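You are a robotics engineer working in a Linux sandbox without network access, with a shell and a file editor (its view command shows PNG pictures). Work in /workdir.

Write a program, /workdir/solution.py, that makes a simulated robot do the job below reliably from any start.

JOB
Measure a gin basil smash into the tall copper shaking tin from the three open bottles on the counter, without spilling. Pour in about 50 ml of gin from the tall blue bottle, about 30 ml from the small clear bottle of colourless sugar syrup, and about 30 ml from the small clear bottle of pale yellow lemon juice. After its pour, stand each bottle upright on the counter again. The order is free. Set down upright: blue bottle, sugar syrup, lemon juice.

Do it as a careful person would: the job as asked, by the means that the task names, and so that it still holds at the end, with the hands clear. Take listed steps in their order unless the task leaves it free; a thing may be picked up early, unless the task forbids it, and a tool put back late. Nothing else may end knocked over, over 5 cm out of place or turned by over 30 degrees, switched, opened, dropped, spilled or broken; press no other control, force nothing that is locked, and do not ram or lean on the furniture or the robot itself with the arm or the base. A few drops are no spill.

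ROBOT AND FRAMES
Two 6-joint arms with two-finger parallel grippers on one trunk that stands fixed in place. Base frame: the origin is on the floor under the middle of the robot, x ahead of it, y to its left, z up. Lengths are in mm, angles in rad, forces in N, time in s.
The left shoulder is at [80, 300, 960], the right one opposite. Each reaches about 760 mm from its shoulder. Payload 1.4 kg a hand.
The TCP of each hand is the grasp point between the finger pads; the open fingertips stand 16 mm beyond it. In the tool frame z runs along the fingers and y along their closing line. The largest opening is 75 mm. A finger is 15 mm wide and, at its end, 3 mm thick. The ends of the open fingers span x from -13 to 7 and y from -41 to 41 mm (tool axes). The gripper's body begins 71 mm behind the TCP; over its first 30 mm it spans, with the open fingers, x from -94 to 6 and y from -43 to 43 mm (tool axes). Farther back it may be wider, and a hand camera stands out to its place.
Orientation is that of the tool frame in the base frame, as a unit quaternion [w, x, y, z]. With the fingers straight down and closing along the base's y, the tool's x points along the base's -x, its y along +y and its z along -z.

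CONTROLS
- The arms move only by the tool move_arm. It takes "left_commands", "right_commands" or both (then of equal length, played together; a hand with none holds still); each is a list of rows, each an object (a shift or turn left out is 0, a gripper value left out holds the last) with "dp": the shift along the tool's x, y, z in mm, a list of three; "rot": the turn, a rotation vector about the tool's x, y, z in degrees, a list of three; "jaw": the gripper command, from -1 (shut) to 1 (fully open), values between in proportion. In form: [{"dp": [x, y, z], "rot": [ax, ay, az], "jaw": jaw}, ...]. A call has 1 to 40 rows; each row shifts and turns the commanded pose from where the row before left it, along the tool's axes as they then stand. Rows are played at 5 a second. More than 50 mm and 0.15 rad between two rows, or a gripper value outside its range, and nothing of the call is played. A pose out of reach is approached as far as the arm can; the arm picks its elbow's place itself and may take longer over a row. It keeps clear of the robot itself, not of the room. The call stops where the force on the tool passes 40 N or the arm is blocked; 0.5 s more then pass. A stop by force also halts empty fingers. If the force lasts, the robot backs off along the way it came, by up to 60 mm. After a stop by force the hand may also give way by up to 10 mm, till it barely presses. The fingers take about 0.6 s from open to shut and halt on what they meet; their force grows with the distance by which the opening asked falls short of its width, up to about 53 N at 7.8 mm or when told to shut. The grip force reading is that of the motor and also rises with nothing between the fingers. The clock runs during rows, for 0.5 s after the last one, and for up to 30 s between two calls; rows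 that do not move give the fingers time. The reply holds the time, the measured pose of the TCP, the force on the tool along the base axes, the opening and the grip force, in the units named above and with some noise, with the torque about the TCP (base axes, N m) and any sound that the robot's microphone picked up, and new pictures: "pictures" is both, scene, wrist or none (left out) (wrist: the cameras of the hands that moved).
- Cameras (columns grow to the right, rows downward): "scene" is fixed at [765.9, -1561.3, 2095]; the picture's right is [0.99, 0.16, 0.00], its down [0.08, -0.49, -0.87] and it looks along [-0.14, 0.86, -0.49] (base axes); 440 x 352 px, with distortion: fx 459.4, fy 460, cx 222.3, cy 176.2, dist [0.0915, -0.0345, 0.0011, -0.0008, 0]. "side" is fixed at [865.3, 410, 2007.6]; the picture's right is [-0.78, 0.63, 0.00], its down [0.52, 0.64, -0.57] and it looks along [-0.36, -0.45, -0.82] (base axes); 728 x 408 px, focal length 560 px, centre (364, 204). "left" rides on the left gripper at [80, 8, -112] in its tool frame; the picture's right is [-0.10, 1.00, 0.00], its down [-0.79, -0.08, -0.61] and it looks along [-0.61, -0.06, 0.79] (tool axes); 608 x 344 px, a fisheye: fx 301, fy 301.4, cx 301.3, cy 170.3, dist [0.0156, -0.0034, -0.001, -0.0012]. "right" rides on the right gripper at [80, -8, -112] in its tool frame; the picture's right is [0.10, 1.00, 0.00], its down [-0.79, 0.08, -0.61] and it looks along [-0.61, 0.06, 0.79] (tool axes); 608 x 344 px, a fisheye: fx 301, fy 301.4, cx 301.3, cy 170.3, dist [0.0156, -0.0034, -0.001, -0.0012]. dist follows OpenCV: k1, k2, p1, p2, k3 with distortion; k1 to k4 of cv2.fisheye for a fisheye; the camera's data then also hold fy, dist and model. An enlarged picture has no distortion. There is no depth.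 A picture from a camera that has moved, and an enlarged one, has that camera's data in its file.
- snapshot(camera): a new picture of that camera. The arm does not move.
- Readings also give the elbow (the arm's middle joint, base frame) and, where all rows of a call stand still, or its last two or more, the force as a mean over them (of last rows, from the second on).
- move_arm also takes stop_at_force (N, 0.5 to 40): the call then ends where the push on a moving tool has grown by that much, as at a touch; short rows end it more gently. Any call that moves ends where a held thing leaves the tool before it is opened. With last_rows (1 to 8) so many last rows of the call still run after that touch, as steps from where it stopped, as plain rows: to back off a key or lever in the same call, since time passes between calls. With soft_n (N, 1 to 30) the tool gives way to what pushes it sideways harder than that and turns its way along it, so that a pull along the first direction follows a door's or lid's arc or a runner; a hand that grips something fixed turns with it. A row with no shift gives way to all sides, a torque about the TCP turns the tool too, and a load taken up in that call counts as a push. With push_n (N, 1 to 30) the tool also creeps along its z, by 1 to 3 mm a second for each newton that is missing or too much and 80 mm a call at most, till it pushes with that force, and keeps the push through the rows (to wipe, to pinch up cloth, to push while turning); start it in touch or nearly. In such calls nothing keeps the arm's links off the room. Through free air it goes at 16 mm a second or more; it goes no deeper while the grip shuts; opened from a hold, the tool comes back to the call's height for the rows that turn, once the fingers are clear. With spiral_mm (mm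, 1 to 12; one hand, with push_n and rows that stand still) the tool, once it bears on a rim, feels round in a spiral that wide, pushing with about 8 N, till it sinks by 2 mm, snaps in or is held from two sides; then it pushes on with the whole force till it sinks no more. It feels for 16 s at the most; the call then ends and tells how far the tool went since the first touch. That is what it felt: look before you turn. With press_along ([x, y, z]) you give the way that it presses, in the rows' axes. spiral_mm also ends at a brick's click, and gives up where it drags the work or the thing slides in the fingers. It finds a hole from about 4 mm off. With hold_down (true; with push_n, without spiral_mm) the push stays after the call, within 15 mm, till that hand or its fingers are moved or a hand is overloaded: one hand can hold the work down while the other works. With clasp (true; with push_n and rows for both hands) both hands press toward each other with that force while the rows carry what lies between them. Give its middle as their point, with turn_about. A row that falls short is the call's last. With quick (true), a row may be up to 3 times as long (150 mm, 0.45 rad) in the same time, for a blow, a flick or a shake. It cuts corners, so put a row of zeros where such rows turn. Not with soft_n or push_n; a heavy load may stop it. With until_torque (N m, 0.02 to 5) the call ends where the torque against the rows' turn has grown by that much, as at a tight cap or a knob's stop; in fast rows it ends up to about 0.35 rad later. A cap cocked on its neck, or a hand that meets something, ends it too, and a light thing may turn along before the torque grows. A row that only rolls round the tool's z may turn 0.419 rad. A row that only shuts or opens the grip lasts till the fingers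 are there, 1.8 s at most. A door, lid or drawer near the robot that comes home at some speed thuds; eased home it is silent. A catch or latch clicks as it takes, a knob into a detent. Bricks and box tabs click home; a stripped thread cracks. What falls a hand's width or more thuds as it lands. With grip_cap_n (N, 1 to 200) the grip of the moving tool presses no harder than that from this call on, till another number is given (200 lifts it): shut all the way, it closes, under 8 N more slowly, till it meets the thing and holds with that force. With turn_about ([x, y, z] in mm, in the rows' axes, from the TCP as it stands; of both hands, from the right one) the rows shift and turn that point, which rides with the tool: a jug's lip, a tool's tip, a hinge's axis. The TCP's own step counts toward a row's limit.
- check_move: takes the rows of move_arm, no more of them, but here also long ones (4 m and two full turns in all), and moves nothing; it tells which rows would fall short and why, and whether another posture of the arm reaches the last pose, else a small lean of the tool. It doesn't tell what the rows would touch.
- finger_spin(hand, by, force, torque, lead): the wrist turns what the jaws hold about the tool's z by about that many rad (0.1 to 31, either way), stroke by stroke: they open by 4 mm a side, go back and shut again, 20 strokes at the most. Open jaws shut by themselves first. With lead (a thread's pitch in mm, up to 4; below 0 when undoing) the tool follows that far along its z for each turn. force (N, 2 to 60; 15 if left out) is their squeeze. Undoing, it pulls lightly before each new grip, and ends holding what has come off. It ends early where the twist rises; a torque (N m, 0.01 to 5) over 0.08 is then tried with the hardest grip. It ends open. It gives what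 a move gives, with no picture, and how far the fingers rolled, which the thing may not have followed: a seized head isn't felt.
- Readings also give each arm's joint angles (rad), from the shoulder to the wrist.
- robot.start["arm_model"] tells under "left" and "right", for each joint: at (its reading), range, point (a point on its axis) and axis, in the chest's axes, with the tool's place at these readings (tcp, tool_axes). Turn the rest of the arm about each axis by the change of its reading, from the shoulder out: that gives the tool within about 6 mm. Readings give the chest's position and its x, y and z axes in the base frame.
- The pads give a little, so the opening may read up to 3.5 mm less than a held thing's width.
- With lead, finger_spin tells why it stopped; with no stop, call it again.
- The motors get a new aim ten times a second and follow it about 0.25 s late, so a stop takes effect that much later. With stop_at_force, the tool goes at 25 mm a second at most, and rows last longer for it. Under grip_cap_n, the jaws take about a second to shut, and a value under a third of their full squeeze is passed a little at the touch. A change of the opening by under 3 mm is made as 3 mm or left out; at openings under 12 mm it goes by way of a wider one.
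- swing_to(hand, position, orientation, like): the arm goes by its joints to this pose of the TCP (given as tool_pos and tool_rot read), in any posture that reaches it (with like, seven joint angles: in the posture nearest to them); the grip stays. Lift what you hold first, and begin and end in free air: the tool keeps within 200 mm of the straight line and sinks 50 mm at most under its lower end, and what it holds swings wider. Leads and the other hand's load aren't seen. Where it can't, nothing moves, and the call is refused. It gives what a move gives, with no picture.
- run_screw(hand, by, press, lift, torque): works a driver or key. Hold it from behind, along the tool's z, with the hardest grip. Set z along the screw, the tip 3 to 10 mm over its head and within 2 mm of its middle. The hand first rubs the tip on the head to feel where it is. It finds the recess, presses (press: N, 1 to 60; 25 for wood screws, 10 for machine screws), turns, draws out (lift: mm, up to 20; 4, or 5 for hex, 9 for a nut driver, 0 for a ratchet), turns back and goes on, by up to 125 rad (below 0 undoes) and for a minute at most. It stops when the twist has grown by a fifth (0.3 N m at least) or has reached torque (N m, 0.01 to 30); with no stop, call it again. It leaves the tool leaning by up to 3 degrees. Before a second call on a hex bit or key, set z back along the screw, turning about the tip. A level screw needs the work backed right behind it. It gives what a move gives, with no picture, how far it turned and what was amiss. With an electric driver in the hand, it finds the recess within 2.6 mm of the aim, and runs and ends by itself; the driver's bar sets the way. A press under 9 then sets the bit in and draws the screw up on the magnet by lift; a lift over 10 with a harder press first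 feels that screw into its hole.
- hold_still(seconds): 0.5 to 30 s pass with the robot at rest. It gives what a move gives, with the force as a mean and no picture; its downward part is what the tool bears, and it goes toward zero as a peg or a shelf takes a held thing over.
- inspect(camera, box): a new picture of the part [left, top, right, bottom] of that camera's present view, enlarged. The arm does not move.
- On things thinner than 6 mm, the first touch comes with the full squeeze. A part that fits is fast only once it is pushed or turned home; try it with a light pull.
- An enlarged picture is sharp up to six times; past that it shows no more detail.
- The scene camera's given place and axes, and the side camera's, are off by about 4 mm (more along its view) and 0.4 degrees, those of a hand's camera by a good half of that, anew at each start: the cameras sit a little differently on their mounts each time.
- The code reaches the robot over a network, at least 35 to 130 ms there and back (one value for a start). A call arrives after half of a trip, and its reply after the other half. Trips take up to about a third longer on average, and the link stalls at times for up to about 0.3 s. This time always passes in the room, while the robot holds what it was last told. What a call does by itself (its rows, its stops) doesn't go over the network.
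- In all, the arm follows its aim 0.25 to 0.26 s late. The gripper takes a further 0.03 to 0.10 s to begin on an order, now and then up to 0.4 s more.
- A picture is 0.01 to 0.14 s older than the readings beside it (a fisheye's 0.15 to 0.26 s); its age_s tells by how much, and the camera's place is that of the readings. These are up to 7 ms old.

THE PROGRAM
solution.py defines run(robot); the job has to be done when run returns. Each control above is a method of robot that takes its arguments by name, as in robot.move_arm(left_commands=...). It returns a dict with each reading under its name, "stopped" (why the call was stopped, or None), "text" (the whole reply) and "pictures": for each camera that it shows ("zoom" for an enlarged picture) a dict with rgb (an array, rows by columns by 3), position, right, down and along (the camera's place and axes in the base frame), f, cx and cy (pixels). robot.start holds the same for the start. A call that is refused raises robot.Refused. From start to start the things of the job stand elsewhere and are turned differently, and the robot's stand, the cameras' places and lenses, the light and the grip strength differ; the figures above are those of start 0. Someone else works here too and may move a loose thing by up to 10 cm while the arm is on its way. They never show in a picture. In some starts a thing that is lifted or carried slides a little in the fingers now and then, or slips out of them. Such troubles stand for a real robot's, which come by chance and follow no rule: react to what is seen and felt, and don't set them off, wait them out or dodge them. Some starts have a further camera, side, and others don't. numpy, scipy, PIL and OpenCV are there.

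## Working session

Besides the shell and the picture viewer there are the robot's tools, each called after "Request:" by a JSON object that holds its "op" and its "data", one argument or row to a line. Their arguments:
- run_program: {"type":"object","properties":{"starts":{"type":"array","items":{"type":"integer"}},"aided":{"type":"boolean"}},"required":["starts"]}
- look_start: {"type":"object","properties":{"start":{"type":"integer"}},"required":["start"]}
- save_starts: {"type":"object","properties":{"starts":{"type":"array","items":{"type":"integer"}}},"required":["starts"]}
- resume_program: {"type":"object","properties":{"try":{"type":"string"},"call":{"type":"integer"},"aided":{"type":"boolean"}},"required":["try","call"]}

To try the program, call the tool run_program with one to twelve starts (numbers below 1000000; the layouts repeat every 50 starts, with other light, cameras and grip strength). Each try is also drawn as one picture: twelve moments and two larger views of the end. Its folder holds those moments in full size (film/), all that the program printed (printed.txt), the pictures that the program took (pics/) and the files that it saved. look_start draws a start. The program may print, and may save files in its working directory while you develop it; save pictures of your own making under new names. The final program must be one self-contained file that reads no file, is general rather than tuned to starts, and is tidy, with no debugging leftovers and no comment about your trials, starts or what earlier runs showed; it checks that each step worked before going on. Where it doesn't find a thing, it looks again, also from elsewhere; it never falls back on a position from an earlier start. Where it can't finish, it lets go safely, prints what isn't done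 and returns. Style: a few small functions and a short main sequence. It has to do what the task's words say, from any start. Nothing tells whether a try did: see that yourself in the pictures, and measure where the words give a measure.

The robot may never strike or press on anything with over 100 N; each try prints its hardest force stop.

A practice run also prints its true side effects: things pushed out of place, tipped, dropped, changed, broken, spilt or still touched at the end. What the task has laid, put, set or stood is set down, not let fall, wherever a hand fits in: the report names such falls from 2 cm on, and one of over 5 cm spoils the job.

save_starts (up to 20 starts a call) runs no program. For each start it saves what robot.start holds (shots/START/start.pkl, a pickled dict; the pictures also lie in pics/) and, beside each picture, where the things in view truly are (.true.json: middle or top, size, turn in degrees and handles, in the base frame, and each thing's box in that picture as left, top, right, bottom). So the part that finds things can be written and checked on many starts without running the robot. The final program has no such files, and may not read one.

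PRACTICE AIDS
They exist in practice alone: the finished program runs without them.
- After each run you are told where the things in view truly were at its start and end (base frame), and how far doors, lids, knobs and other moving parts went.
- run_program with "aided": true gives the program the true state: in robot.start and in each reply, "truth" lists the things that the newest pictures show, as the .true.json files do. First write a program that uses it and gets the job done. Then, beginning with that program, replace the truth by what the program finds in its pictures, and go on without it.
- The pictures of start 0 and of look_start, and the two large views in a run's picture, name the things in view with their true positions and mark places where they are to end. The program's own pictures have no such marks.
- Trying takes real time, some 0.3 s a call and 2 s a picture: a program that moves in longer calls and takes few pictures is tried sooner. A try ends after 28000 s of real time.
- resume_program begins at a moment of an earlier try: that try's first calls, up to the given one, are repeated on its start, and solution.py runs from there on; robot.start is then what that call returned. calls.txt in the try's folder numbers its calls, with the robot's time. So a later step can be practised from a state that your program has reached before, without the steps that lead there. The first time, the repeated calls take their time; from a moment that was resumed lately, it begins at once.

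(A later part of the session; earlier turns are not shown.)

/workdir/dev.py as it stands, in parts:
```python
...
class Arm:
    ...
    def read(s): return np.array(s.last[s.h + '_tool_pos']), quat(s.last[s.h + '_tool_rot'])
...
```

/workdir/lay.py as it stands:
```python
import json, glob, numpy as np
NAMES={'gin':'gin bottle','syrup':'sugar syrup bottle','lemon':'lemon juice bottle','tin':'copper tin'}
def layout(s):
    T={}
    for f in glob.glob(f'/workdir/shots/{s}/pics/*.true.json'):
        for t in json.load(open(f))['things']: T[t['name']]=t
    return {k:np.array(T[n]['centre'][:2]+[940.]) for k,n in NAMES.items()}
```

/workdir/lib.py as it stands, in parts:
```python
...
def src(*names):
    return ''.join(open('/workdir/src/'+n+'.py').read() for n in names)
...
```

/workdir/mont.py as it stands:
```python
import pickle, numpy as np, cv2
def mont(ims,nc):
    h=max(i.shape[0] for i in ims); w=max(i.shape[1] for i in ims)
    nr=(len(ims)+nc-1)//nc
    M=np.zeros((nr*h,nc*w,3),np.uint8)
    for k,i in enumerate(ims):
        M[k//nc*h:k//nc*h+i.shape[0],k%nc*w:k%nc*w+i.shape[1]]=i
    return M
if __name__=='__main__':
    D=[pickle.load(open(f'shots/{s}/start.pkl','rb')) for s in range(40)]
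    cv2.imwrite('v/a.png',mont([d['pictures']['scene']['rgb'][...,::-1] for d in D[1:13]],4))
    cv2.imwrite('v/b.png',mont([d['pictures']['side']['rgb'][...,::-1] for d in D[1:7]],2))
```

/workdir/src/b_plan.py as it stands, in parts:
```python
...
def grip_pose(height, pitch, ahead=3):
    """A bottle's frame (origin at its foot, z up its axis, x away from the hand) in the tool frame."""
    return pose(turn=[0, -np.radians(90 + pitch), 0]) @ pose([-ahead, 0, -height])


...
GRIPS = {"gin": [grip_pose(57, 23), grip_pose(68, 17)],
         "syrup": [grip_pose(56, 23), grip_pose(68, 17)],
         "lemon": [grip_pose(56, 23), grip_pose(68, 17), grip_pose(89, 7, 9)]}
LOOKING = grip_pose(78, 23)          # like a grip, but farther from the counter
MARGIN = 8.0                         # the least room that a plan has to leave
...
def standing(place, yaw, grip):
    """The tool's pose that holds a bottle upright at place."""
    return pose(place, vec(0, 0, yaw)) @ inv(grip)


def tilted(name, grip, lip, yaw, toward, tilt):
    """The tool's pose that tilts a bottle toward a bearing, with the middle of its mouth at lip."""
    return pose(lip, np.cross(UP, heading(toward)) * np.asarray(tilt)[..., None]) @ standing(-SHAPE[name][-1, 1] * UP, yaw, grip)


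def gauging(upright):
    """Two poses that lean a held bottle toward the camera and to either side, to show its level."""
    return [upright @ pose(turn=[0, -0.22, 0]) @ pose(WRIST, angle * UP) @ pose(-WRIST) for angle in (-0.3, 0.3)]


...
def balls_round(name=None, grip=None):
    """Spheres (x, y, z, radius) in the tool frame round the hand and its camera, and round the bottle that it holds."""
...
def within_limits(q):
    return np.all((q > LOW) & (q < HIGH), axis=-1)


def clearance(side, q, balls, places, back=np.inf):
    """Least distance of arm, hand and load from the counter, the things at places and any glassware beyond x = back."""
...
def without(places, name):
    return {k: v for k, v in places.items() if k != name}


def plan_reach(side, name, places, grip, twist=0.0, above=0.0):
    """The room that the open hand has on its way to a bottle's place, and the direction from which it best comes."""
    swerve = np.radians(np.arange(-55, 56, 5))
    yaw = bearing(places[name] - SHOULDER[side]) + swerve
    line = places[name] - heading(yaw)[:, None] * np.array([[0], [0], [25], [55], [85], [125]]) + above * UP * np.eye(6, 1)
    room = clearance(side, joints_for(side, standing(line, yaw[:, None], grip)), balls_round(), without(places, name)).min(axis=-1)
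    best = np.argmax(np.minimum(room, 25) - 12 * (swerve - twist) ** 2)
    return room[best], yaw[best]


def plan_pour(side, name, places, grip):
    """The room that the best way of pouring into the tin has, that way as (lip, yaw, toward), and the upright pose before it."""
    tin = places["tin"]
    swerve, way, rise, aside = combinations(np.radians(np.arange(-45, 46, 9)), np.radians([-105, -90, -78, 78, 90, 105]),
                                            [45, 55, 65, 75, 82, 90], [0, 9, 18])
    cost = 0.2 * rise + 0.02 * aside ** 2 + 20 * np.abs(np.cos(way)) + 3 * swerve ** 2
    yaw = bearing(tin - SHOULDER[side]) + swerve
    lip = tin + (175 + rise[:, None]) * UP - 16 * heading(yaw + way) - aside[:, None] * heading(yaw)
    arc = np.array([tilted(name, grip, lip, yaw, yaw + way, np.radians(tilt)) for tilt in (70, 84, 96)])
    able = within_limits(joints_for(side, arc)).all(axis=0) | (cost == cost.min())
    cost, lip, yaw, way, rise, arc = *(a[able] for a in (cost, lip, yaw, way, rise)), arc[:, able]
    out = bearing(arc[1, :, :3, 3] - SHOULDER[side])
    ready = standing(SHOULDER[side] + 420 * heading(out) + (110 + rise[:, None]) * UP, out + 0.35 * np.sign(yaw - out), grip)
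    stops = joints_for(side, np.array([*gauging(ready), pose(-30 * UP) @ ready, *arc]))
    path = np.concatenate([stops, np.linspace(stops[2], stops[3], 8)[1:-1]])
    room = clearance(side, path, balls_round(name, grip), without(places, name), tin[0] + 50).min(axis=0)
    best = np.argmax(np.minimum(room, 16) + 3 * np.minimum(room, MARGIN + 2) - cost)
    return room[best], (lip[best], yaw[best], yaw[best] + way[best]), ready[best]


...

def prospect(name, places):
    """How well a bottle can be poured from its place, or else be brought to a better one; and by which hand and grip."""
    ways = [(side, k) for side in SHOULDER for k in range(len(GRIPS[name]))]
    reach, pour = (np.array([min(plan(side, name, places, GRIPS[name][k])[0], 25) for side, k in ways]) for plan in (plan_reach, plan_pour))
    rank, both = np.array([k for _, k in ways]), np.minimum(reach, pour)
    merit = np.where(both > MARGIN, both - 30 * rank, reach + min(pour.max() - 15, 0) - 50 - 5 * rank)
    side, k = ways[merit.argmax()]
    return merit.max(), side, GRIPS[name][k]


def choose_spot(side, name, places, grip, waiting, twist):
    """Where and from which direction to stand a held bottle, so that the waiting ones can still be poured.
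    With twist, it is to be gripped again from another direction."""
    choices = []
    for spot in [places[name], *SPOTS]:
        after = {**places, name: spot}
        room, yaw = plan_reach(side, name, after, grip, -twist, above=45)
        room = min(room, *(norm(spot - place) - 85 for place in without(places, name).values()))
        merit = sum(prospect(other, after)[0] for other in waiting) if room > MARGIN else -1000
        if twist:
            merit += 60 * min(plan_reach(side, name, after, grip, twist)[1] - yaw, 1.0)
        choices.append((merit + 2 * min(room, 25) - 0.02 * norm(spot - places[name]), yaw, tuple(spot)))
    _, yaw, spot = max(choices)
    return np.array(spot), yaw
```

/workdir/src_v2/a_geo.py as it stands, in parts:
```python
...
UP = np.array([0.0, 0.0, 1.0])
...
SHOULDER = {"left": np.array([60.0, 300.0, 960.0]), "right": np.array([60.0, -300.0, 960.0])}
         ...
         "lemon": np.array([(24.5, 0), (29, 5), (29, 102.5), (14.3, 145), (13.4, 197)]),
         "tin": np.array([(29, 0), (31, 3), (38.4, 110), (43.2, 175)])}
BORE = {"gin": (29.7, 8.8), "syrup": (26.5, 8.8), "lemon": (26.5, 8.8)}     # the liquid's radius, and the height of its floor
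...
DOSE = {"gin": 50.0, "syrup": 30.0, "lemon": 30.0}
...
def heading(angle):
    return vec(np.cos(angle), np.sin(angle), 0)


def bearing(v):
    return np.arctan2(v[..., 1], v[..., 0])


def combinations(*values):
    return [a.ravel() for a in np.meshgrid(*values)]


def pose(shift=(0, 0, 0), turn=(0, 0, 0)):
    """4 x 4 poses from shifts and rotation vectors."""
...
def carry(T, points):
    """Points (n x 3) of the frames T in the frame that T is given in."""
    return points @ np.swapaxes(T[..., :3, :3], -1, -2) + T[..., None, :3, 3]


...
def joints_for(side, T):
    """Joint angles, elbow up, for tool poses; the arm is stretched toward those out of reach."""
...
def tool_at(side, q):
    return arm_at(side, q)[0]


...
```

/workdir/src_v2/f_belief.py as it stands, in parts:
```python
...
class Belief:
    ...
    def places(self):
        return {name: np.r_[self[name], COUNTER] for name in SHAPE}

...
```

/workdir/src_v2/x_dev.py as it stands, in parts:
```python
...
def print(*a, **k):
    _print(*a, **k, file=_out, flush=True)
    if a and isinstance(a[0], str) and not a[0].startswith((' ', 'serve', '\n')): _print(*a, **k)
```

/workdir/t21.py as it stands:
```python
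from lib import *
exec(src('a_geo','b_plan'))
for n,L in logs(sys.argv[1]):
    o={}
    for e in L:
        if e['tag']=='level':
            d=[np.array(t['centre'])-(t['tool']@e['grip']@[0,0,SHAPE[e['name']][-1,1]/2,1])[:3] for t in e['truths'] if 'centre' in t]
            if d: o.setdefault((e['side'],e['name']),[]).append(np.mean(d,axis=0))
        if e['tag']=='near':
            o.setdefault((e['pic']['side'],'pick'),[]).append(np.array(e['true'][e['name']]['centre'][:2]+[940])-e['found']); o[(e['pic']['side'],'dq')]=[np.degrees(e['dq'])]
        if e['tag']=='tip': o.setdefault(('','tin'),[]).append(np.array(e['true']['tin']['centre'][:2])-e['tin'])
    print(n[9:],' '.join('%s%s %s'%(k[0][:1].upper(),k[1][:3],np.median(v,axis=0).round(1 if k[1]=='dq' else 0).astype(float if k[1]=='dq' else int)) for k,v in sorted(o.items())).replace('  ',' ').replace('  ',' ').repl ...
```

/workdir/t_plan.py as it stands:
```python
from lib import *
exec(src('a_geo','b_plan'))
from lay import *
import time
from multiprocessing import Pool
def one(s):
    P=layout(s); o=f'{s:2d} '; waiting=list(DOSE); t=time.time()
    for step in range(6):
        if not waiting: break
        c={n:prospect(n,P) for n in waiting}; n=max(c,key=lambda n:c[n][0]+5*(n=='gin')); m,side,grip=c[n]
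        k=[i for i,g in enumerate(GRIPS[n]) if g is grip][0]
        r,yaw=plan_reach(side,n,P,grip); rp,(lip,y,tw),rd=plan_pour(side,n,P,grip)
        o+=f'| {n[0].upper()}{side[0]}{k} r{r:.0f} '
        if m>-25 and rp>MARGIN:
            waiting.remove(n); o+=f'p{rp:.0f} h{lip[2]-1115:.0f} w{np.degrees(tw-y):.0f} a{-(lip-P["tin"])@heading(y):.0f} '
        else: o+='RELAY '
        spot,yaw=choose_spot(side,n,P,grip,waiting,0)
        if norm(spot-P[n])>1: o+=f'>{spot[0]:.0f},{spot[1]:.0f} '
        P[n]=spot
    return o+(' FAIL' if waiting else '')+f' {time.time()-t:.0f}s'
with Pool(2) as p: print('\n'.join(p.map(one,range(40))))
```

```bash
cd /workdir; nproc; rm -rf src_v3; cp -r src src_v3; python3 - <<'EOF'
p='src/b_plan.py'; s=open(p).read()
s=s.replace("""    able = within_limits(joints_for(side, arc)).all(axis=0) | (cost == cost.min())
""","""    q = joints_for(side, arc)
    cost += 0.04 * np.maximum(45 - np.degrees(q[..., 2]).min(axis=0), 0) ** 2       # a straight arm is weak and misreads forces
    able = within_limits(q).all(axis=0) | (cost == cost.min())
""")
open(p,'w').write(s)
p='t_plan.py'; s=open(p).read()
s=s.replace("a{-(lip-P[\"tin\"])@heading(y):.0f} '","a{-(lip-P[\"tin\"])@heading(y):.0f} s{np.degrees(y-bearing(P[\"tin\"]-SHOULDER[side])):.0f} q{np.degrees(joints_for(side,tilted(n,grip,lip,y,tw,np.radians(70)))[2]):.0f} '")
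open(p,'w').write(s)
EOF
time python3 t_plan.py
```

```text
2
 0 | Gr0 r30 p18 h45 w-90 a-0 s0 q57 | Sr0 r29 p19 h82 w90 a0 s0 q46 | Ll0 r-100 RELAY >530,142 | Ll0 r29 p19 h82 w-90 a-0 s0 q61  24s
 1 | Gr0 r30 p18 h45 w-90 a-0 s0 q83 | Ll0 r29 p19 h82 w-90 a-0 s0 q64 | Sr0 r29 p18 h82 w-90 a-0 s0 q75  16s
 2 | Gl0 r30 p18 h45 w90 a0 s-36 q80 >450,296 | Sl0 r29 p19 h82 w90 a-0 s-9 q45 | Ll0 r26 p19 h82 w90 a-0 s-9 q45  9s
 3 | Gr0 r30 p18 h45 w-90 a-0 s0 q63 >450,-89 | Sr0 r29 p19 h82 w-90 a-0 s0 q54 | Ll0 r29 p19 h82 w-90 a0 s0 q88  24s
 4 | Gr0 r30 p18 h45 w-90 a0 s0 q58 >450,-12 | Ll0 r27 p19 h82 w-90 a0 s0 q85 | Sr0 r29 p18 h75 w-90 a18 s-18 q42  23s
 5 | Gl0 r30 p18 h45 w90 a0 s-45 q76 | Sr0 r29 p19 h82 w90 a-0 s0 q56 | Ll0 r29 p18 h75 w-90 a18 s-9 q41  19s
 6 | Gl0 r30 p18 h45 w90 a9 s-45 q33 | Sr0 r29 p15 h75 w90 a9 s-18 q36 | Ll0 r28 RELAY >530,-12 | Lr0 r29 p15 h75 w-90 a9 s18 q36  8s
 7 | Gr0 r30 p18 h45 w-90 a-0 s0 q67 >450,65 | Ll0 r25 p19 h82 w-90 a0 s0 q71 | Sr0 r29 p19 h82 w90 a0 s0 q58  16s
 8 | Gr0 r30 p18 h45 w-90 a-0 s45 q60 >450,-12 | Ll0 r29 p15 h75 w-90 a9 s18 q38 | Sr0 r29 p11 h65 w90 a18 s-18 q32  7s
 9 | Gr0 r30 p18 h45 w-90 a0 s27 q50 >450,219 | Sl0 r29 p19 h82 w90 a0 s-9 q44 >530,-166 | Ll0 r24 p19 h82 w90 a0 s-9 q44  11s
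10 | Gr0 r28 p18 h45 w-90 a0 s0 q74 | Sr0 r26 p19 h82 w-90 a0 s0 q66 | Ll0 r29 p19 h82 w-90 a0 s0 q88  25s
11 | Gl0 r30 p18 h45 w90 a0 s-36 q102 | Ll0 r29 p19 h82 w-90 a-0 s0 q75 | Sr0 r29 p19 h82 w90 a0 s0 q67  12s
12 | Gr0 r30 p18 h45 w-90 a0 s45 q43 | Ll0 r29 p11 h65 w-90 a18 s18 q36 | Sl0 r29 p11 h65 w90 a18 s-18 q36 >530,-12  5s
13 | Gr0 r30 p18 h45 w-90 a-0 s0 q114 | Ll0 r29 p19 h82 w-90 a-0 s0 q104 | Sr0 r25 p19 h82 w-90 a-0 s0 q107  20s
14 | Gl0 r30 p18 h45 w90 a-0 s-36 q53 | Sr0 r29 p11 h65 w90 a18 s-18 q35 | Ll1 r27 p12 h55 w-90 a18 s9 q32  5s
15 | Gl0 r30 p18 h45 w90 a-0 s-27 q57 >450,219 | Sr0 r29 p19 h82 w90 a-0 s0 q59 | Lr0 r29 p19 h82 w-90 a0 s0 q59  14s
16 | Gr0 r26 p18 h45 w-90 a-0 s18 q75 | Sr0 r29 p19 h82 w90 a-0 s-9 q49 | Ll0 r29 p12 h82 w-105 a14 s27 q34  13s
17 | Gl0 r30 p18 h45 w90 a0 s0 q57 | Ll0 r29 p19 h82 w-90 a-0 s0 q46 >530,142 | Sr0 r29 p19 h82 w90 a0 s0 q94 >530,-243  17s
18 | Gl0 r30 p18 h45 w90 a0 s0 q75 | Sr0 r29 p19 h82 w90 a0 s-18 q42 | Ll0 r29 p19 h82 w-90 a-0 s0 q67  22s
19 | Gr0 r30 p18 h45 w-90 a9 s45 q38 >450,-89 | Ll0 r29 p11 h65 w90 a18 s-18 q32 | Sr0 r27 RELAY >530,65 | Sl0 r29 p11 h65 w90 a18 s-18 q32  5s
20 | Gr0 r30 p18 h45 w-90 a-0 s0 q90 | Sr0 r29 p19 h82 w90 a0 s0 q83 | Ll0 r29 p15 h75 w-90 a9 s18 q42  16s
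21 | Gl0 r30 p18 h45 w90 a0 s-27 q90 | Ll0 r26 p19 h82 w-90 a0 s-9 q56 >530,142 | Sl0 r26 p19 h82 w-90 a0 s-9 q56  7s
22 | Gr0 r30 p18 h45 w-90 a0 s36 q78 >450,-12 | Sr0 r29 p19 h82 w90 a-0 s-18 q42 | Ll0 r29 p19 h82 w-90 a0 s18 q43  14s
23 | Gr0 r30 p18 h45 w-90 a0 s0 q78 >450,-12 | Ll0 r29 p18 h75 w-90 a18 s0 q41 | Sr0 r16 p19 h82 w90 a-0 s0 q71 >530,-166  21s
24 | Gr0 r30 p18 h45 w-90 a0 s27 q72 >530,65 | Ll0 r29 p18 h75 w-90 a18 s-9 q38 | Sl0 r29 p15 h75 w90 a18 s9 q38  9s
25 | Gr0 r30 p18 h45 w-90 a-0 s9 q65 >450,-89 | Ll0 r29 p19 h82 w-90 a0 s0 q75 | Sr0 r24 p19 h82 w-90 a-0 s0 q41 >530,-166  19s
26 | Gr0 r30 p18 h45 w-90 a-0 s9 q56 >530,-320 | Ll0 r29 p19 h82 w-90 a0 s0 q49 >530,-12 | Sr0 r29 p15 h75 w90 a9 s-9 q43  17s
27 | Gr0 r30 p18 h45 w-90 a0 s9 q75 >530,-12 | Sr0 r29 p19 h82 w90 a-0 s0 q57 | Ll0 r29 p18 h75 w-90 a18 s0 q42  18s
28 | Gr0 r30 p18 h45 w-90 a-0 s18 q76 >450,-12 | Ll0 r29 p19 h82 w-90 a0 s0 q60 | Sr0 r29 p19 h82 w90 a-0 s0 q47  17s
29 | Gr0 r30 p18 h45 w-90 a0 s18 q75 >450,-12 | Sr0 r29 p19 h82 w90 a0 s-9 q49 | Ll0 r29 p11 h65 w-90 a18 s18 q38  14s
30 | Gr0 r30 p18 h45 w-90 a0 s36 q86 | Sr0 r29 p19 h82 w90 a-0 s0 q51 | Ll0 r29 p18 h75 w-90 a18 s18 q41  16s
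31 | Gr0 r30 p18 h45 w-90 a0 s9 q83 >450,-166 | Sr0 r29 p19 h82 w-90 a0 s-18 q53 | Ll0 r29 p15 h75 w-90 a9 s18 q39  21s
32 | Gl0 r30 p18 h45 w90 a0 s-36 q69 >450,219 | Sl0 r29 p18 h75 w90 a18 s-18 q42 >530,-166 | Ll0 r29 p18 h75 w90 a18 s-18 q42  8s
33 | Gr0 r30 p18 h45 w-90 a-0 s18 q61 | Sr0 r29 p15 h75 w90 a9 s-18 q37 | Ll0 r29 RELAY >530,219 | Lr0 r27 p14 h75 w90 a18 s-27 q40 >450,219  8s
34 | Gr0 r30 p18 h45 w-90 a-0 s36 q84 >450,142 | Sr0 r29 p19 h82 w90 a-0 s0 q48 | Lr0 r29 p19 h82 w-90 a0 s0 q48  10s
35 | Gr0 r30 p17 h45 w90 a0 s-18 q79 >530,-166 | Sr0 r29 p19 h82 w-90 a-0 s0 q51 | Ll0 r29 p18 h75 w-90 a18 s18 q37  12s
36 | Gr0 r30 p18 h45 w-90 a0 s9 q61 | Sr0 r29 p19 h82 w90 a-0 s-18 q42 | Ll0 r29 p19 h82 w-90 a0 s0 q47  20s
37 | Gr0 r30 p18 h45 w-90 a-0 s45 q80 >450,-12 | Sr0 r29 p19 h82 w90 a-0 s-9 q48 >530,-320 | Lr0 r29 p19 h82 w90 a-0 s-18 q49  12s
38 | Gl0 r30 p18 h45 w90 a0 s-18 q62 | Sr0 r29 p19 h82 w90 a-0 s0 q56 | Lr0 r29 p19 h82 w90 a-0 s-18 q61  16s
39 | Gl0 r30 p18 h45 w90 a-0 s0 q57 | Ll0 r29 p19 h82 w-90 a0 s0 q46 | Sr0 r29 p12 h82 w105 a14 s-27 q34  10s
real	5m21.957s
user	8m55.789s
sys	0m34.307s
```

```bash
cd /workdir; python3 t21.py '04[5-7]*' | cut -c1-250
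```

```text
24 tin [-5 6] Ldq [0.1 1.4 -1.3 1.8 -0.2 2.9] Lgin [0 -1 -4] Llem [0 -3 -1] Lpic [1 1 0] Rdq [-0.7 5.4 -1.6 5.8 -1.8 -0.6] Rpic [18 -7 0] Rsyr [7 1 -9]
26 tin [-5 -2] Ldq [0.1 -0.4 0.3 -1.2 -0.8 -0. ] Lgin [-6 -8 0] Llem [-2 -7 2] Lpic [-5 -7 0] Rdq [-0.7 0.7 -1. 1.2 -1.8 -1.8] Rpic [-3 0 0] Rsyr [-4 0 -3]
27 tin [0 -4] Ldq [1.3 1.1 -0.5 1.8 0.9 0.1] Lgin [-6 -1 -6] Llem [-4 -5 -2] Lpic [-2 -3 0] Rdq [0.1 -1.2 1. -1.5 -1.6 -2.1] Rpic [-4 -1 0] Rsyr [-4 -1 -1]
28 tin [-4 1] Ldq [-0.7 1.7 -1.4 1.6 -1.5 2.9] Llem [-2 -3 -3] Lpic [1 0 0] Rdq [-0.8 -1.2 0.8 -1.1 -1.4 -0.9] Rgin [-14 11 -4] Rpic [-7 4 0] Rsyr [-5 5 -1]
29 tin [0 -4] Ldq [1.4 -1.9 1.2 -2.9 2.5 -1.1] Lgin [-15 -11 -3] Llem [-8 -7 1] Lpic [-11 -8 0] Rdq [0.5 -0.9 0.5 -1.7 -0.6 -5.1] Rpic [-7 -4 0] Rsyr [-6 -2 -2]
30 tin [1 -2] Rdq [1. 0.1 -0.7 -0.7 0.9 -1.1] Rgin [-4 2 -5] Rlem [-9 -3 -1] Rpic [-7 -3 0] Rsyr [-7 -2 -2]
31 tin [-5 4] Ldq [0.4 2.2 -2.3 2.7 0.9 3. ] Llem [-6 -1 -6] Lpic [-4 1 0] Rdq [-0.3 -0.3 -0.4 -1.6 -0.9 -4.2] Rgin [-12 8 -6] Rpic [-10 0 0] Rsyr [-11 5 -3]
32 tin [-1 2] Ldq [0.6 0.4 -0.9 0.6 1.5 2.3] Lgin [-4 -4 -3] Llem [-3 -3 -1] Lpic [-3 0 0] Rdq [-0.3 -3.3 3. -4.9 -0.7 -0.4] Rpic [-6 0 0] Rsyr [-7 6 0]
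33 tin [0 2] Ldq [1.1 2.5 -2.2 3.7 1.9 -2.1] Lpic [0 6 0] Rdq [-0.1 1.1 -0.6 1.7 0.8 1.4] Rgin [-2 -3 -5] Rlem [-1 -2 -3] Rpic [-1 -1 0] Rsyr [0 1 -2]
34 tin [1 -8] Ldq [1.5 1.9 -1.4 2.2 2.1 2.5] Lgin [-5 0 -3] Lpic [-1 1 0] Rdq [-1. 0.5 -0.9 0.6 -3.4 3.4] Rlem [-8 0 -3] Rpic [-5 -2 0] Rsyr [-5 -3 -2]
35 tin [0 -5] Ldq [0.2 0.3 -0.3 0.5 -0.5 0.5] Llem [-1 -7 -1] Lpic [4 -3 0] Rdq [0.4 -0.5 -0. -1.3 0.1 -0.1] Rgin [-8 -1 1] Rpic [-8 -1 0] Rsyr [-7 2 -1]
36 tin [-1 -1] Ldq [-0.1 0.1 0. -0.3 -0.1 4.5] Lgin [-3 -4 -6] Llem [-7 2 -2] Lpic [-6 3 0] Rdq [-0.8 0.4 -0.7 0.8 -0.5 4.9] Rpic [1 -1 0] Rsyr [-3 -1 -1]
24 tin [-1 5] Ldq [0.3 1.3 -1.1 1.8 0. 3.3] Lgin [0 -2 -4] Lpic [0 1 0] Rdq [-1.4 2.5 1.3 5.5 -2.4 -1. ] Rpic [27 -1 0] Rsyr [18 4 -1]
36 tin [-1 -3] Ldq [0.6 0.1 0.1 -0.1 0.3 5. ] Lgin [-8 -5 -4] Llem [-6 -3 -2] Lpic [-5 -3 0] Rdq [-0.8 -0.2 0.1 0.4 -0.5 5.3] Rgin [-3 -2 -2] Rpic [-4 -6 0] Rsyr [-3 -2 -1]
37 tin [0 -2] Ldq [0.7 -0.2 -0.3 -0.6 1.5 0.8] Lgin [-11 -8 -3] Llem [-5 -4 -1] Lpic [-4 -4 0] Rdq [0.9 0.5 -0.6 1.1 2.5 -0.5] Rpic [-1 -3 0] Rsyr [0 -3 -2]
38 tin [-11 1] Ldq [0.5 0.4 -0.4 -0.5 -0.6 -0.3] Lgin [-14 -5 -5] Lpic [-11 3 0] Rdq [0.1 -0.1 0.2 -1.8 0.7 -0.1] Rlem [-17 3 -1] Rpic [-11 2 0] Rsyr [-10 -1 -2]
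39 tin [0 -1] Ldq [0. -0.9 0.7 -1.5 -0.6 -1.7] Lgin [-7 -4 -3] Llem [-2 -2 -1] Lpic [-5 0 0] Rdq [0.5 -0.2 -0.5 -0.1 0.5 -2.7] Rpic [-8 -3 0] Rsyr [-7 1 -2]
51 tin [-12 1] Ldq [1.6 1.8 -1.4 2.2 1.6 -1.5] Lgin [-6 5 -7] Llem [-10 0 -4] Lpic [-7 -3 0] Rdq [-0.7 -1.1 0.8 -2. -1.2 0.6] Rpic [-10 0 0] Rsyr [-9 -1 -3]
52 tin [8 2] Ldq [-1.2 -0.7 0.3 -0.7 -2.1 2. ] Lgin [1 -4 -2] Llem [-3 3 -1] Lpic [0 3 0] Rdq [0. 1.3 -0.9 2.5 -1. -2.6] Rpic [2 -2 0] Rsyr [1 0 -2]
53 tin [4 0] Ldq [0.7 1.7 -0.7 2.8 1.4 -1.2] Llem [1 -2 -2] Lpic [0 0 0] Rdq [0.5 -1.1 0.6 -0.8 1.2 -1.9] Rgin [-7 7 -6] Rpic [-3 -2 0] Rsyr [-6 7 -4]
54 tin [-3 -1] Ldq [0.4 -1.5 0.4 -3.2 1.3 2. ] Lgin [-10 -11 2] Llem [-7 -1 3] Lpic [-9 -1 0] Rdq [-0.1 0.4 0.1 0.7 0.6 -0.9] Rgin [-7 -2 -8] Rpic [-3 -5 0] Rsyr [-7 -1 -5]
55 tin [-1 -1] Ldq [0.6 0.8 -0.9 1. 1. 3.3] Llem [-3 -4 -4] Lpic [-5 -1 0] Rdq [-0.1 -2. 1.3 -2.8 -1. -2.6] Rgin [-10 9 0] Rpic [-7 1 0] Rsyr [-4 -1 0]
56 tin [0 -4] Ldq [1.5 0.8 -0.3 1.7 0.6 -0.6] Lgin [-2 -4 -3] Lpic [4 -5 0] Rdq [0.3 2.3 -1.5 3.2 1.4 0.6] Rlem [5 -4 -1] Rpic [4 -2 0] Rsyr [-1 -6 1]
57 tin [0 3] Ldq [0.7 -0.8 0.7 -1.8 1.6 -0.1] Llem [-7 -1 -1] Lpic [-5 0 0] Rdq [-0.5 0.9 -0.6 1.5 0.1 0.8] Rgin [-2 -4 -6] Rpic [-2 -3 0] Rsyr [-1 1 -2]
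```

```bash
cd /workdir; cat > t32.py <<'EOF'
from lib import *
exec(src('a_geo','b_plan'))
from lay import *
P=layout(24); tin=P['tin']; side='right'; name='syrup'; grip=GRIPS[name][0]
balls=balls_round(name,grip)
for rise in (45,55,65,82):
  for sw,way in ((0,90),(-18,90),(-36,90)):
    yaw=bearing(tin-SHOULDER[side])+np.radians(sw); way=np.radians(way)
    lip = tin + (175 + rise) * UP - 16 * heading(yaw + way)
    arc = np.array([tilted(name, grip, lip, yaw, yaw + way, np.radians(tilt)) for tilt in (70, 84, 96)])
    out = bearing(arc[1, :3, 3] - SHOULDER[side])
    ready = standing(SHOULDER[side] + 420 * heading(out) + (110 + rise) * UP, out + 0.35 * np.sign(yaw - out), grip)
    stops = joints_for(side, np.array([*gauging(ready), pose(-30 * UP) @ ready, *arc]))
    path = np.concatenate([stops, np.linspace(stops[2], stops[3], 8)[1:-1]])
    print(rise,sw,'q',np.degrees(stops[3]),np.degrees(stops[5]))
    print('    tin ',clearance(side,path,balls,{'tin':tin}))
    print('    back',clearance(side,path,balls,{},tin[0]+50))
    T=tool_at(side,stops[3]); X=carry(T,balls[:,:3]); print('    z',(X[:,2]-balls[:,3]-940).round()[[3,4,5,9,10,11,12,13,14,15,16,17,18,19]],X[:,0].round()[[3,4,5,9,10,11,12,13,14,15,16,17,18,19]])
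EOF
python3 t32.py
```

```text
45 0 q [ 21.3  52.7  42.3   3.  106.5 -69.2] [ 21.1  52.7  41.9  -7.  107.5 -96.3]
    tin  [181.  181.  155.   -8.1   1.4  10.6 161.8 151.8 124.9 104.   73.9  30.4]
    back [181.  181.  155.   -1.2  33.   51.9 161.8 136.   89.2  49.7  20.8   9.3]
    z [135. 193. 133. 139. 221. 156. 167. 169. 170. 165. 155. 145. 129. 138.] [721. 703. 694. 662. 671. 661. 652. 616. 575. 631. 632. 633. 753. 741.]
45 -18 q [ 25.8  48.5  49.3   2.  128.7 -65.3] [ 25.6  47.9  50.6 -11.6 130.  -97.5]
    tin  [181.  181.  155.   -8.1   1.4  10.6 162.2 153.7 128.6 101.   66.2  26.4]
    back [181.  181.  155.   14.4  42.9  70.  162.2 166.9 131.7  98.1  67.3  39.3]
    z [135. 193. 133. 139. 221. 156. 167. 169. 170. 165. 155. 145. 129. 138.] [683. 663. 660. 637. 649. 645. 623. 588. 548. 581. 574. 568. 699. 695.]
45 -36 q [ 30.4  52.4  40.6  12.9 150.8 -57.5] [  30.3   50.1   47.4  -12.5  152.6 -100.1]
    tin  [181.  181.  155.   -8.1   1.4  10.6 164.2 156.5 132.6 103.9  66.3  26.6]
    back [181.  181.  155.   66.1  81.4  93.8 164.2 170.3 146.  120.5  99.   81.8]
    z [135. 193. 133. 139. 221. 156. 167. 169. 170. 165. 155. 145. 129. 138.] [644. 623. 627. 615. 628. 632. 599. 568. 533. 540. 526. 513. 642. 646.]
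55 0 q [ 21.3  53.6  38.4   6.  106.5 -69.2] [ 21.1  53.6  37.9  -3.9 107.5 -96.3]
    tin  [191.  191.  165.   -4.9   6.5  16.7 171.9 153.4 126.5 107.2  80.3  37.1]
    back [191.  191.  165.    8.8  42.3  61.4 171.9 137.9  92.3  54.9  29.5  19.3]
    z [145. 203. 143. 149. 231. 166. 177. 179. 180. 175. 165. 155. 139. 148.] [721. 703. 694. 662. 671. 661. 652. 616. 575. 631. 632. 633. 753. 741.]
55 -18 q [ 25.8  49.   46.2   4.7 128.7 -65.3] [ 25.6  48.4  47.5  -9.  130.  -97.5]
    tin  [191.  191.  165.   -4.9   6.5  16.7 172.2 155.5 131.1 104.   73.3  33.7]
    back [191.  191.  165.   19.7  51.8  78.6 172.2 169.  133.9 101.   70.9  43.8]
    z [145. 203. 143. 149. 231. 166. 177. 179. 180. 175. 165. 155. 139. 148.] [683. 663. 660. 637. 649. 645. 623. 588. 548. 581. 574. 568. 699. 695.]
55 -36 q [ 30.4  53.5  36.2  16.2 150.8 -57.5] [  30.3   50.6   44.1   -9.8  152.6 -100.1]
    tin  [191.  191.  165.   -4.9   6.5  16.7 174.4 158.2 135.2 107.2  73.7  34.1]
    back [191.  191.  165.   70.3  85.8 101.9 174.4 177.  148.1 122.9 101.7  84.4]
    z [145. 203. 143. 149. 231. 166. 177. 179. 180. 175. 165. 155. 139. 148.] [644. 623. 627. 615. 628. 632. 599. 568. 533. 540. 526. 513. 642. 646.]
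65 0 q [ 21.3  54.9  33.6   9.5 106.5 -69.2] [ 21.1  55.   32.8  -0.3 107.5 -96.3]
    tin  [201.  201.  175.    3.   13.9  24.3 182.2 155.6 128.8 109.4  85.7  44.7]
    back [201.  201.  175.   18.8  51.1  70.9 182.2 140.3  96.2  61.3  39.   29.5]
    z [155. 213. 153. 159. 241. 176. 187. 189. 190. 185. 175. 165. 149. 158.] [721. 703. 694. 662. 671. 661. 652. 616. 575. 631. 632. 633. 753. 741.]
65 -18 q [ 25.8  49.8  42.5   7.6 128.7 -65.3] [ 25.6  49.   44.1  -6.1 130.  -97.5]
    tin  [201.  197.7 175.    3.   13.9  24.3 182.2 157.8 133.6 107.7  78.7  41.8]
    back [201.  201.  175.   26.9  61.1  87.5 182.2 171.2 136.7 104.6  75.5  49.6]
    z [155. 213. 153. 159. 241. 176. 187. 189. 190. 185. 175. 165. 149. 158.] [683. 663. 660. 637. 649. 645. 623. 588. 548. 581. 574. 568. 699. 695.]
65 -36 q [ 30.4  55.3  30.5  20.1 150.8 -57.5] [  30.3   51.5   40.2   -6.8  152.6 -100.1]
    tin  [201.  194.3 175.    3.   13.9  24.3 184.3 160.4 138.1 110.8  79.   42.4]
    back [201.  201.  175.   74.4  91.2 110.4 184.9 178.9 150.5 125.9 105.   87.7]
    z [155. 213. 153. 159. 241. 176. 187. 189. 190. 185. 175. 165. 149. 158.] [644. 623. 627. 615. 628. 632. 599. 568. 533. 540. 526. 513. 642. 646.]
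82 0 q [ 21.3  57.3  25.3  15.5 106.5 -69.2] [ 21.1  57.   25.3   5.3 107.5 -96.3]
    tin  [ 218.   211.   192.  -100.  -100.  -100.   184.2  159.2  134.6  115.1   93.1   58.7]
    back [ 218.   218.   192.  -100.  -100.  -100.   194.8  146.2  104.9   73.9   55.    45.7]
    z [171. 229. 169. 175. 257. 191. 203. 205. 206. 201. 191. 180. 165. 174.] [719. 701. 692. 660. 669. 659. 650. 614. 573. 629. 630. 631. 751. 739.]
82 -18 q [ 25.8  52.   34.5  13.4 128.7 -65.3] [ 25.6  51.   36.6  -0.6 130.  -97.5]
    tin  [218.  201.7 192.   18.9  28.8  39.  189.6 162.8 138.9 115.3  87.9  55.1]
    back [218.  218.  192.   41.4  77.4 103.1 199.5 175.8 142.6 112.2  85.1  61.5]
    z [172. 230. 170. 176. 258. 193. 204. 206. 207. 202. 192. 182. 166. 175.] [683. 663. 660. 637. 649. 645. 623. 588. 548. 581. 574. 568. 699. 695.]
82 -36 q [ 30.4  56.2  25.3  24.5 150.8 -57.5] [  30.3   54.    31.5   -0.6  152.6 -100.1]
    tin  [ 218.   198.3  192.  -100.    28.8   39.   189.5  166.4  145.6  119.8   90.5   57. ]
    back [ 218.   218.   192.  -100.   102.2  122.1  201.3  184.6  157.5  134.1  114.2   97.4]
    z [169. 227. 167. 174. 256. 190. 202. 204. 204. 200. 190. 179. 163. 173.] [641. 620. 623. 612. 625. 628. 595. 564. 529. 536. 523. 509. 638. 642.]
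```

```bash
cd /workdir; cat src/x_probe.py; ls runs | awk -F_ '{print $1}' | uniq -c | tr '\n' ' '; python3 -c "
import json,glob
f=sorted(glob.glob('shots/0/pics/*.true.json'))
for t in json.load(open(f[-1]))['things']: print(t)
"; grep -l "tin" runs/*start0/printed.txt
```

```text
def probe(hand, name, way, ready, P, others):
    arc = tilted(name, hand.grip, *way, np.radians([55, 60, 64, 67, 69, 70]))
    hand.swing(ready)
    hand.follow(np.concatenate([between(ready, arc[0], 11), arc[1:5]])); hand.swing(arc[5])
    note(hand.robot.snapshot(camera='scene')); t = TRUE[name]
    B = arc[-1] @ hand.grip; c = carry(B, np.array([[0, 0, SHAPE[name][-1, 1] / 2]]))[0]; M = hand.measured() @ hand.grip
    d = np.array(t['centre']) - c; tin = np.array(TRUE['tin']['centre'])
    print('  PROBE', name, hand.side, 'way %.0f' % np.degrees(way[2] - way[1]), 'tilt true', t['tilt'], 'measured %.1f' % np.degrees(np.arccos(M[2, 2])), 'centre err (along, across, z)', np.array([d @ heading(way[2]), d @ heading(way[2] + np.pi / 2), d[2]]))
    pts = np.r_[box_round(B, 45, -10, SHAPE[name][-1, 1] + 10), box_round(pose(P['tin']), 50, 0, 180)]
    pics = {c: enlarge(hand.robot, c, hand.robot.start['pictures'][c], pts) for c in ('scene', 'side') if c in hand.robot.start['pictures']}
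    pics['other'] = others.look(); pics['own'] = held_picture(hand, name)
    LOG.append(dict(tag='probe', name=name, side=hand.side, pics=pics, B=B, M=M, way=way, true=dict(TRUE), error=hand.error.copy(), read=hand.reading(), command=hand.command))
    below = pose(-30 * UP) @ ready
    hand.follow(np.concatenate([between(arc[-1], below, 12), between(below, ready, 2)]))
    return np.radians(70 - t['tilt'])


def run(robot):
    note(robot.start)
    hands = {s: Hand(robot, s) for s in SHOULDER}
    P = true_places()
    try:
        for s, h in hands.items():
            for T in lookouts(s): h.swing(T)
        for name in DOSE:
            grip = GRIP[name]
            note(robot.snapshot(camera='scene')); P2 = true_places()
            if any(np.abs(P2[k] - P[k]).max() > 25 for k in P): print('moved', {k: P2[k] - P[k] for k in P})
            P = P2
            plans = {s: min(plan_reach(s, name, P, grip)[1], plan_pour(s, name, P, grip)[2]) for s in hands}
            s = max(plans, key=plans.get); h = hands[s]
            if plans[s] < 8: continue
            yaw = plan_reach(s, name, P, grip)[0]
            pick(h, name, P, yaw)
            way, ready, room = plan_pour(s, name, P, grip)
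            travel(h, pose(-30 * UP) @ ready, P, name)
            level, g = read_level(h, name, ready)
            volume = np.pi * BORE[name][0] ** 2 / 1000 * (level - BORE[name][1])
            offset = probe(h, name, way, ready, P, hands['left' if s == 'right' else 'right'])
            for more in (0, 1.5, 3, 4.5):
                tilt = tilt_for(name, volume, 0.001) + offset + np.radians(more)
                tip(h, name, way, ready, tilt); LOG.append(dict(tag='tip', name=name, tilt=tilt, true=tilt - offset))
                read_level(h, name, ready)
            put(h, name, P, yaw)
            travel(h, lookouts(s)[-1], P)
    except Trouble as e:
        print('TROUBLE', e)
    finally:
        dump()
      1 003       1 004       1 005       1 006       1 007       1 008       1 009       1 010       1 011       1 012       1 013      12 014       2 015       1 016       1 017       1 018       1 019       1 020       1 021       1 022      12 023       1 024       1 025       1 026       4 027       1 028       1 029       1 030       1 031       3 032       6 033       1 034       2 035       2 036       4 037       2 038      12 039      12 040       1 041       1 042       4 043       1 044      12 045       1 046      12 047 {'name': 'gin bottle', 'centre': [490.0, 4.0, 1080.0], 'size': [65.0, 65.0, 281.0], 'yaw': -100.0, 'tilt': 0, 'foot_top_z': [940.0, 1221.0], 'box': [364, 196, 397, 291]}
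{'name': 'copper tin', 'centre': [633.0, 29.0, 1028.0], 'size': [88.0, 84.0, 175.0], 'yaw': -15.0, 'tilt': 0, 'foot_top_z': [940.0, 1115.0], 'box': [303, 265, 353, 341]}
{'name': 'mixing counter', 'top': [740.0, -600.0, 940.0], 'size': [1960.0, 700.0], 'yaw': -90.0}
{'name': 'sugar syrup bottle', 'centre': [526.0, -210.0, 1038.0], 'size': [58.0, 58.0, 197.0], 'yaw': 37.0, 'tilt': 0, 'foot_top_z': [940.0, 1137.0], 'box': [289, 162, 319, 231]}
{'name': 'lemon juice bottle', 'centre': [759.0, 20.0, 1038.0], 'size': [58.0, 58.0, 197.0], 'yaw': -31.0, 'tilt': 0, 'foot_top_z': [940.0, 1137.0], 'box': [255, 314, 293, 376]}
{'name': 'lemon juicer', 'centre': [740.0, 280.0, 973.0], 'size': [132.0, 132.0, 66.0], 'yaw': -90.0, 'tilt': 0, 'foot_top_z': [940.0, 1006.0]}
```

View /workdir/start0/pics/000_side.png

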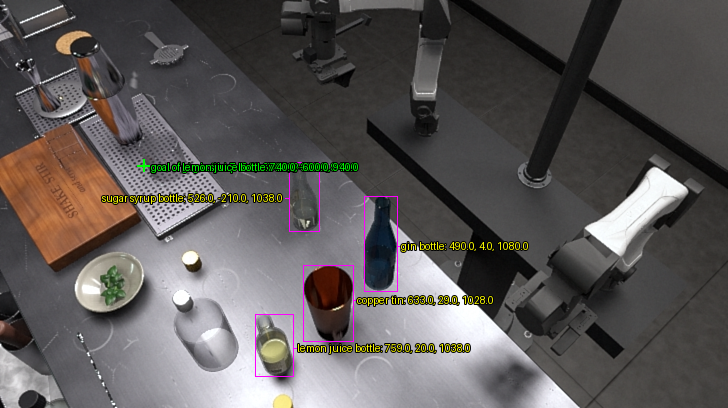

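```bash
cd /workdir; python3 - <<'EOF'
p='src/a_geo.py'; s=open(p).read()
s=s.replace('(31, 3), (38.4, 110), (43.2, 175)','(31, 3), (35.5, 68), (43.2, 175)')
open(p,'w').write(s)
p='src/b_plan.py'; s=open(p).read()
s=s.replace('''grip_pose(89, 7, 9)]}''','''grip_pose(89, 7, 9)],
         "tin": [grip_pose(68, 17, 10)]}''')
old=s[s.index('def plan_reach('):s.index('def plan_pour(')]
new='''def reach_room(side, name, places, grip, yaw, above=0.0):
    """The room that the open hand has on its way to a thing's place, from each of these directions."""
    line = places[name] - heading(yaw)[:, None] * np.array([[0], [0], [25], [55], [85], [125]]) + above * UP * np.eye(6, 1)
    return clearance(side, joints_for(side, standing(line, yaw[:, None], grip)), balls_round(), without(places, name)).min(axis=-1)


def plan_reach(side, name, places, grip, twist=0.0, above=0.0):
    """The room on the best way to a thing's place, and the direction of that way."""
    yaw = bearing(places[name] - SHOULDER[side]) + SWERVES
    room = reach_room(side, name, places, grip, yaw, above)
    best = np.argmax(np.minimum(room, 25) - 12 * (SWERVES - twist) ** 2)
    return room[best], yaw[best]


'''
s=s.replace(old,new)
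s=s.replace('''SPOTS = ''','''SWERVES = np.radians(np.arange(-55, 56, 5))      # by how much a hand's way may differ from its arm's direction
SPOTS = ''')
s=s.replace("[45, 55, 65, 75, 82, 90], [0, 9, 18])","[45, 55, 65, 75, 82, 90], [0, 6, 12, 18])").replace("0.02 * aside ** 2","0.03 * aside ** 2")
old=s[s.index('def prospect('):s.index('def choose_spot(')]
new='''def rooms(name, places):
    """The room for reaching a bottle and for pouring it, by each hand in each grip."""
    return np.minimum([[[plan(side, name, places, grip)[0] for grip in GRIPS[name]] for side in SHOULDER] for plan in (plan_reach, plan_pour)], 25)


def prospect(name, places):
    """How well a bottle can be poured from its place, or else be brought to a better one; and by which hand and grip."""
    reach, pour = rooms(name, places)
    rank, both = np.arange(len(GRIPS[name])), np.minimum(reach, pour)
    merit = np.where(both > MARGIN, both - 30 * rank, reach + min(pour.max() - 15, 0) - 50 - 5 * rank)
    side, k = np.unravel_index(merit.argmax(), merit.shape)
    return merit.max(), list(SHOULDER)[side], GRIPS[name][k]


def hindered(name, places):
    """Whether the tin's place alone keeps a bottle from being reached or poured."""
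    return rooms(name, {k: places[k] for k in (name, "tin")}).max(axis=(1, 2)).min() < MARGIN + 2


def plan_slide(places, waiting):
    """The hand, its direction and the shift with which the tin is best slid out of the way; None if there is no such way."""
    choices, tin = [], places["tin"]
    for distance, angle in zip(*combinations([40, 70, 100], np.radians(np.arange(90, 271, 30)))):
        shift = distance * heading(angle)
        path = [{**places, "tin": place} for place in np.linspace(tin, tin + shift, 4)]
        if min(norm(step["tin"] - places[name]) for step in path[1:] for name in DOSE) < 100 or any(hindered(name, path[-1]) for name in waiting):
            continue
        merit = sum(prospect(name, path[-1])[0] for name in waiting) - 0.1 * distance
        for side in SHOULDER:
            yaw = bearing(tin - SHOULDER[side]) + SWERVES
            room = np.min([reach_room(side, "tin", step, GRIPS["tin"][0], yaw) for step in path], axis=0)
            choices += [(merit + min(r, 25) - 12 * s ** 2, side, y, tuple(shift)) for r, s, y in zip(room, SWERVES, yaw) if r > MARGIN]
    print('  slides', [(round(c[0]), c[1], round(c[2], 2), np.round(c[3][:2])) for c in sorted(choices)[::-1][:12]])  # dev
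    return max(choices)[1:] if choices else None


'''
s=s.replace(old,new)
open(p,'w').write(s)
EOF
cat > t33.py <<'EOF'
from lib import *
exec(src('a_geo','b_plan'))
from lay import *
import time
for s in range(40):
    P=layout(s); h=[n for n in DOSE if hindered(n,P)]
    print(s,[rooms(n,{k:P[k] for k in (n,'tin')}).max(axis=(1,2)).round() for n in DOSE],h)
    if h:
        t=time.time(); r=plan_slide(P,list(DOSE)); print(r,time.time()-t)
        if r:
            P['tin']=P['tin']+r[2]; print([ (n,rooms(n,P).round().tolist()) for n in DOSE])
EOF
python3 t33.py
```

```text
0 [array([25., 18.]), array([25., 19.]), array([-100.,   20.])] ['lemon']
  slides []
None 12.08199691772461
1 [array([25., 18.]), array([25., 19.]), array([25., 20.])] []
2 [array([25., 18.]), array([25., 19.]), array([25., 20.])] []
3 [array([25., 18.]), array([25., 19.]), array([25., 20.])] []
4 [array([25., 18.]), array([25., 19.]), array([25., 20.])] []
5 [array([25., 18.]), array([25., 19.]), array([25., 20.])] []
6 [array([25., 18.]), array([25., 18.]), array([25., 20.])] []
7 [array([25., 18.]), array([25., 19.]), array([25., 20.])] []
8 [array([25., 18.]), array([25., 18.]), array([25., 20.])] []
9 [array([25., 18.]), array([25., 19.]), array([25., 20.])] []
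10 [array([25., 18.]), array([25., 19.]), array([25., 20.])] []
11 [array([25., 18.]), array([25., 19.]), array([25., 20.])] []
12 [array([25., 18.]), array([25., 13.]), array([25., 15.])] []
13 [array([25., 18.]), array([25., 19.]), array([25., 20.])] []
14 [array([25., 18.]), array([25., 13.]), array([25., 15.])] []
15 [array([25., 18.]), array([25., 19.]), array([25., 20.])] []
16 [array([25., 18.]), array([25., 19.]), array([25., 20.])] []
17 [array([25., 18.]), array([25., 19.]), array([25., 20.])] []
18 [array([25., 18.]), array([25., 19.]), array([25., 20.])] []
19 [array([25., 18.]), array([25., 13.]), array([25., 15.])] []
20 [array([25., 18.]), array([25., 19.]), array([25., 20.])] []
21 [array([25., 18.]), array([25., 19.]), array([25., 20.])] []
22 [array([25., 18.]), array([25., 19.]), array([25., 20.])] []
23 [array([25., 18.]), array([16., 19.]), array([25., 20.])] []
24 [array([25., 18.]), array([25., 20.]), array([25., 20.])] []
25 [array([25., 18.]), array([25., 19.]), array([25., 20.])] []
26 [array([25., 18.]), array([25., 19.]), array([25., 20.])] []
27 [array([25., 18.]), array([25., 19.]), array([25., 20.])] []
28 [array([25., 18.]), array([25., 19.]), array([25., 20.])] []
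29 [array([25., 18.]), array([25., 20.]), array([25., 20.])] []
30 [array([25., 18.]), array([25., 19.]), array([25., 20.])] []
31 [array([25., 18.]), array([25., 19.]), array([25., 20.])] []
32 [array([25., 18.]), array([25., 18.]), array([25., 20.])] []
33 [array([25., 18.]), array([25., 18.]), array([25., 20.])] []
34 [array([25., 18.]), array([25., 19.]), array([25., 20.])] []
35 [array([25., 18.]), array([25., 19.]), array([25., 20.])] []
36 [array([25., 18.]), array([25., 19.]), array([25., 20.])] []
37 [array([25., 18.]), array([25., 20.]), array([25., 20.])] []
38 [array([25., 18.]), array([25., 19.]), array([25., 20.])] []
39 [array([25., 18.]), array([25., 19.]), array([25., 20.])] []
```

```bash
cd /workdir; cat > t34.py <<'EOF'
from lib import *
exec(src('a_geo','b_plan'))
from lay import *
P=layout(0); tin=P['tin']
for side in SHOULDER:
    yaw=bearing(tin-SHOULDER[side])+SWERVES
    print(side,reach_room(side,'tin',P,GRIPS['tin'][0],yaw).round())
for d in (30,45,70,100):
    print(d,end=' ')
    for a in range(60,301,30):
        Q={**P,'tin':tin+d*heading(np.radians(a))}
        r=rooms('lemon',{k:Q[k] for k in ('lemon','tin')})
        print(a,r[0].max(axis=1).round().astype(int),int(r[1].max()),'g%d'%norm(Q['tin']-P['gin']),end=' | ')
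    print()
for side in SHOULDER:
  for g in (GRIPS['lemon'][2],grip_pose(100,0,9),grip_pose(95,3,12)):
    yaw=bearing(P['lemon']-SHOULDER[side])+SWERVES
    print(side,reach_room(side,'lemon',{'lemon':P['lemon']},g,yaw).round()[4:-4],reach_room(side,'lemon',{'lemon':P['lemon'],'tin':tin},g,yaw).round()[4:-4])
EOF
python3 t34.py
```

```text
left [-100.   27.   27.   27.   27.   27.   26.   19.   12.    3.   -6.  -15.  -21.  -21.  -21.  -31.  -35.  -38.  -38.  -38.  -36.  -40. -100.]
right [-100. -100. -100.  -28.  -31.  -35.  -38.  -38.  -38.  -35.  -31.  -21.  -21.  -21.  -16.   -7.   -1.  -24.  -38.  -33. -100. -100. -100.]
30 60 [-100 -100] 20 g166 | 90 [-100 -100] 20 g153 | 120 [-100 -100] 20 g137 | 150 [-100 -100] 20 g123 | 180 [-100 -100] 20 g115 | 210 [-100 -100] 20 g117 | 240 [-100 -100] 20 g128 | 270 [-100 -100] 20 g143 | 300 [-100 -100] 20 g158 | 
45 60 [-100 -100] 20 g177 | 90 [-100 -100] 20 g159 | 120 [-100 -100] 20 g136 | 150 [-100 -100] 20 g114 | 180 [-100 -100] 20 g101 | 210 [-100 -100] 20 g104 | 240 [-100 -100] 20 g121 | 270 [-100 -100] 20 g144 | 300 [-100 -100] 20 g166 | 
70 60 [-100 -100] 20 g197 | 90 [-100 -100] 20 g171 | 120 [-100 -100] 20 g137 | 150 [-100 -100] 20 g101 | 180 [-100 -100] 20 g77 | 210 [-100 -100] 20 g82 | 240 [-100 -100] 20 g113 | 270 [-100 -100] 20 g149 | 300 [-100 -100] 20 g181 | 
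100 60 [-100 -100] 20 g222 | 90 [-100 -100] 20 g189 | 120 [-100 -100] 20 g145 | 150 [-100 -100] 20 g93 | 180 [-100 -100] 20 g49 | 210 [-100 -100] 20 g61 | 240 [-100 -100] 20 g111 | 270 [-100 -100] 20 g161 | 300 [-100 -100] 20 g202 | 
left [-100. -100. -100. -100. -100. -100. -100. -100. -100. -100. -100. -100. -100. -100. -100.] [-100. -100. -100. -100. -100. -100. -100. -100. -100. -100. -100. -100. -100. -100. -100.]
left [-100. -100. -100. -100. -100. -100. -100. -100. -100. -100. -100. -100. -100. -100. -100.] [-100. -100. -100. -100. -100. -100. -100. -100. -100. -100. -100. -100. -100. -100. -100.]
left [-100. -100. -100. -100. -100. -100. -100. -100. -100. -100. -100. -100. -100. -100. -100.] [-100. -100. -100. -100. -100. -100. -100. -100. -100. -100. -100. -100. -100. -100. -100.]
right [-100. -100. -100. -100. -100. -100. -100. -100. -100. -100. -100. -100. -100. -100. -100.] [-100. -100. -100. -100. -100. -100. -100. -100. -100. -100. -100. -100. -100. -100. -100.]
right [-100. -100. -100. -100. -100. -100. -100. -100. -100. -100. -100. -100. -100. -100. -100.] [-100. -100. -100. -100. -100. -100. -100. -100. -100. -100. -100. -100. -100. -100. -100.]
right [-100. -100. -100. -100. -100. -100. -100. -100. -100. -100. -100. -100. -100. -100. -100.] [-100. -100. -100. -100. -100. -100. -100. -100. -100. -100. -100. -100. -100. -100. -100.]
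```

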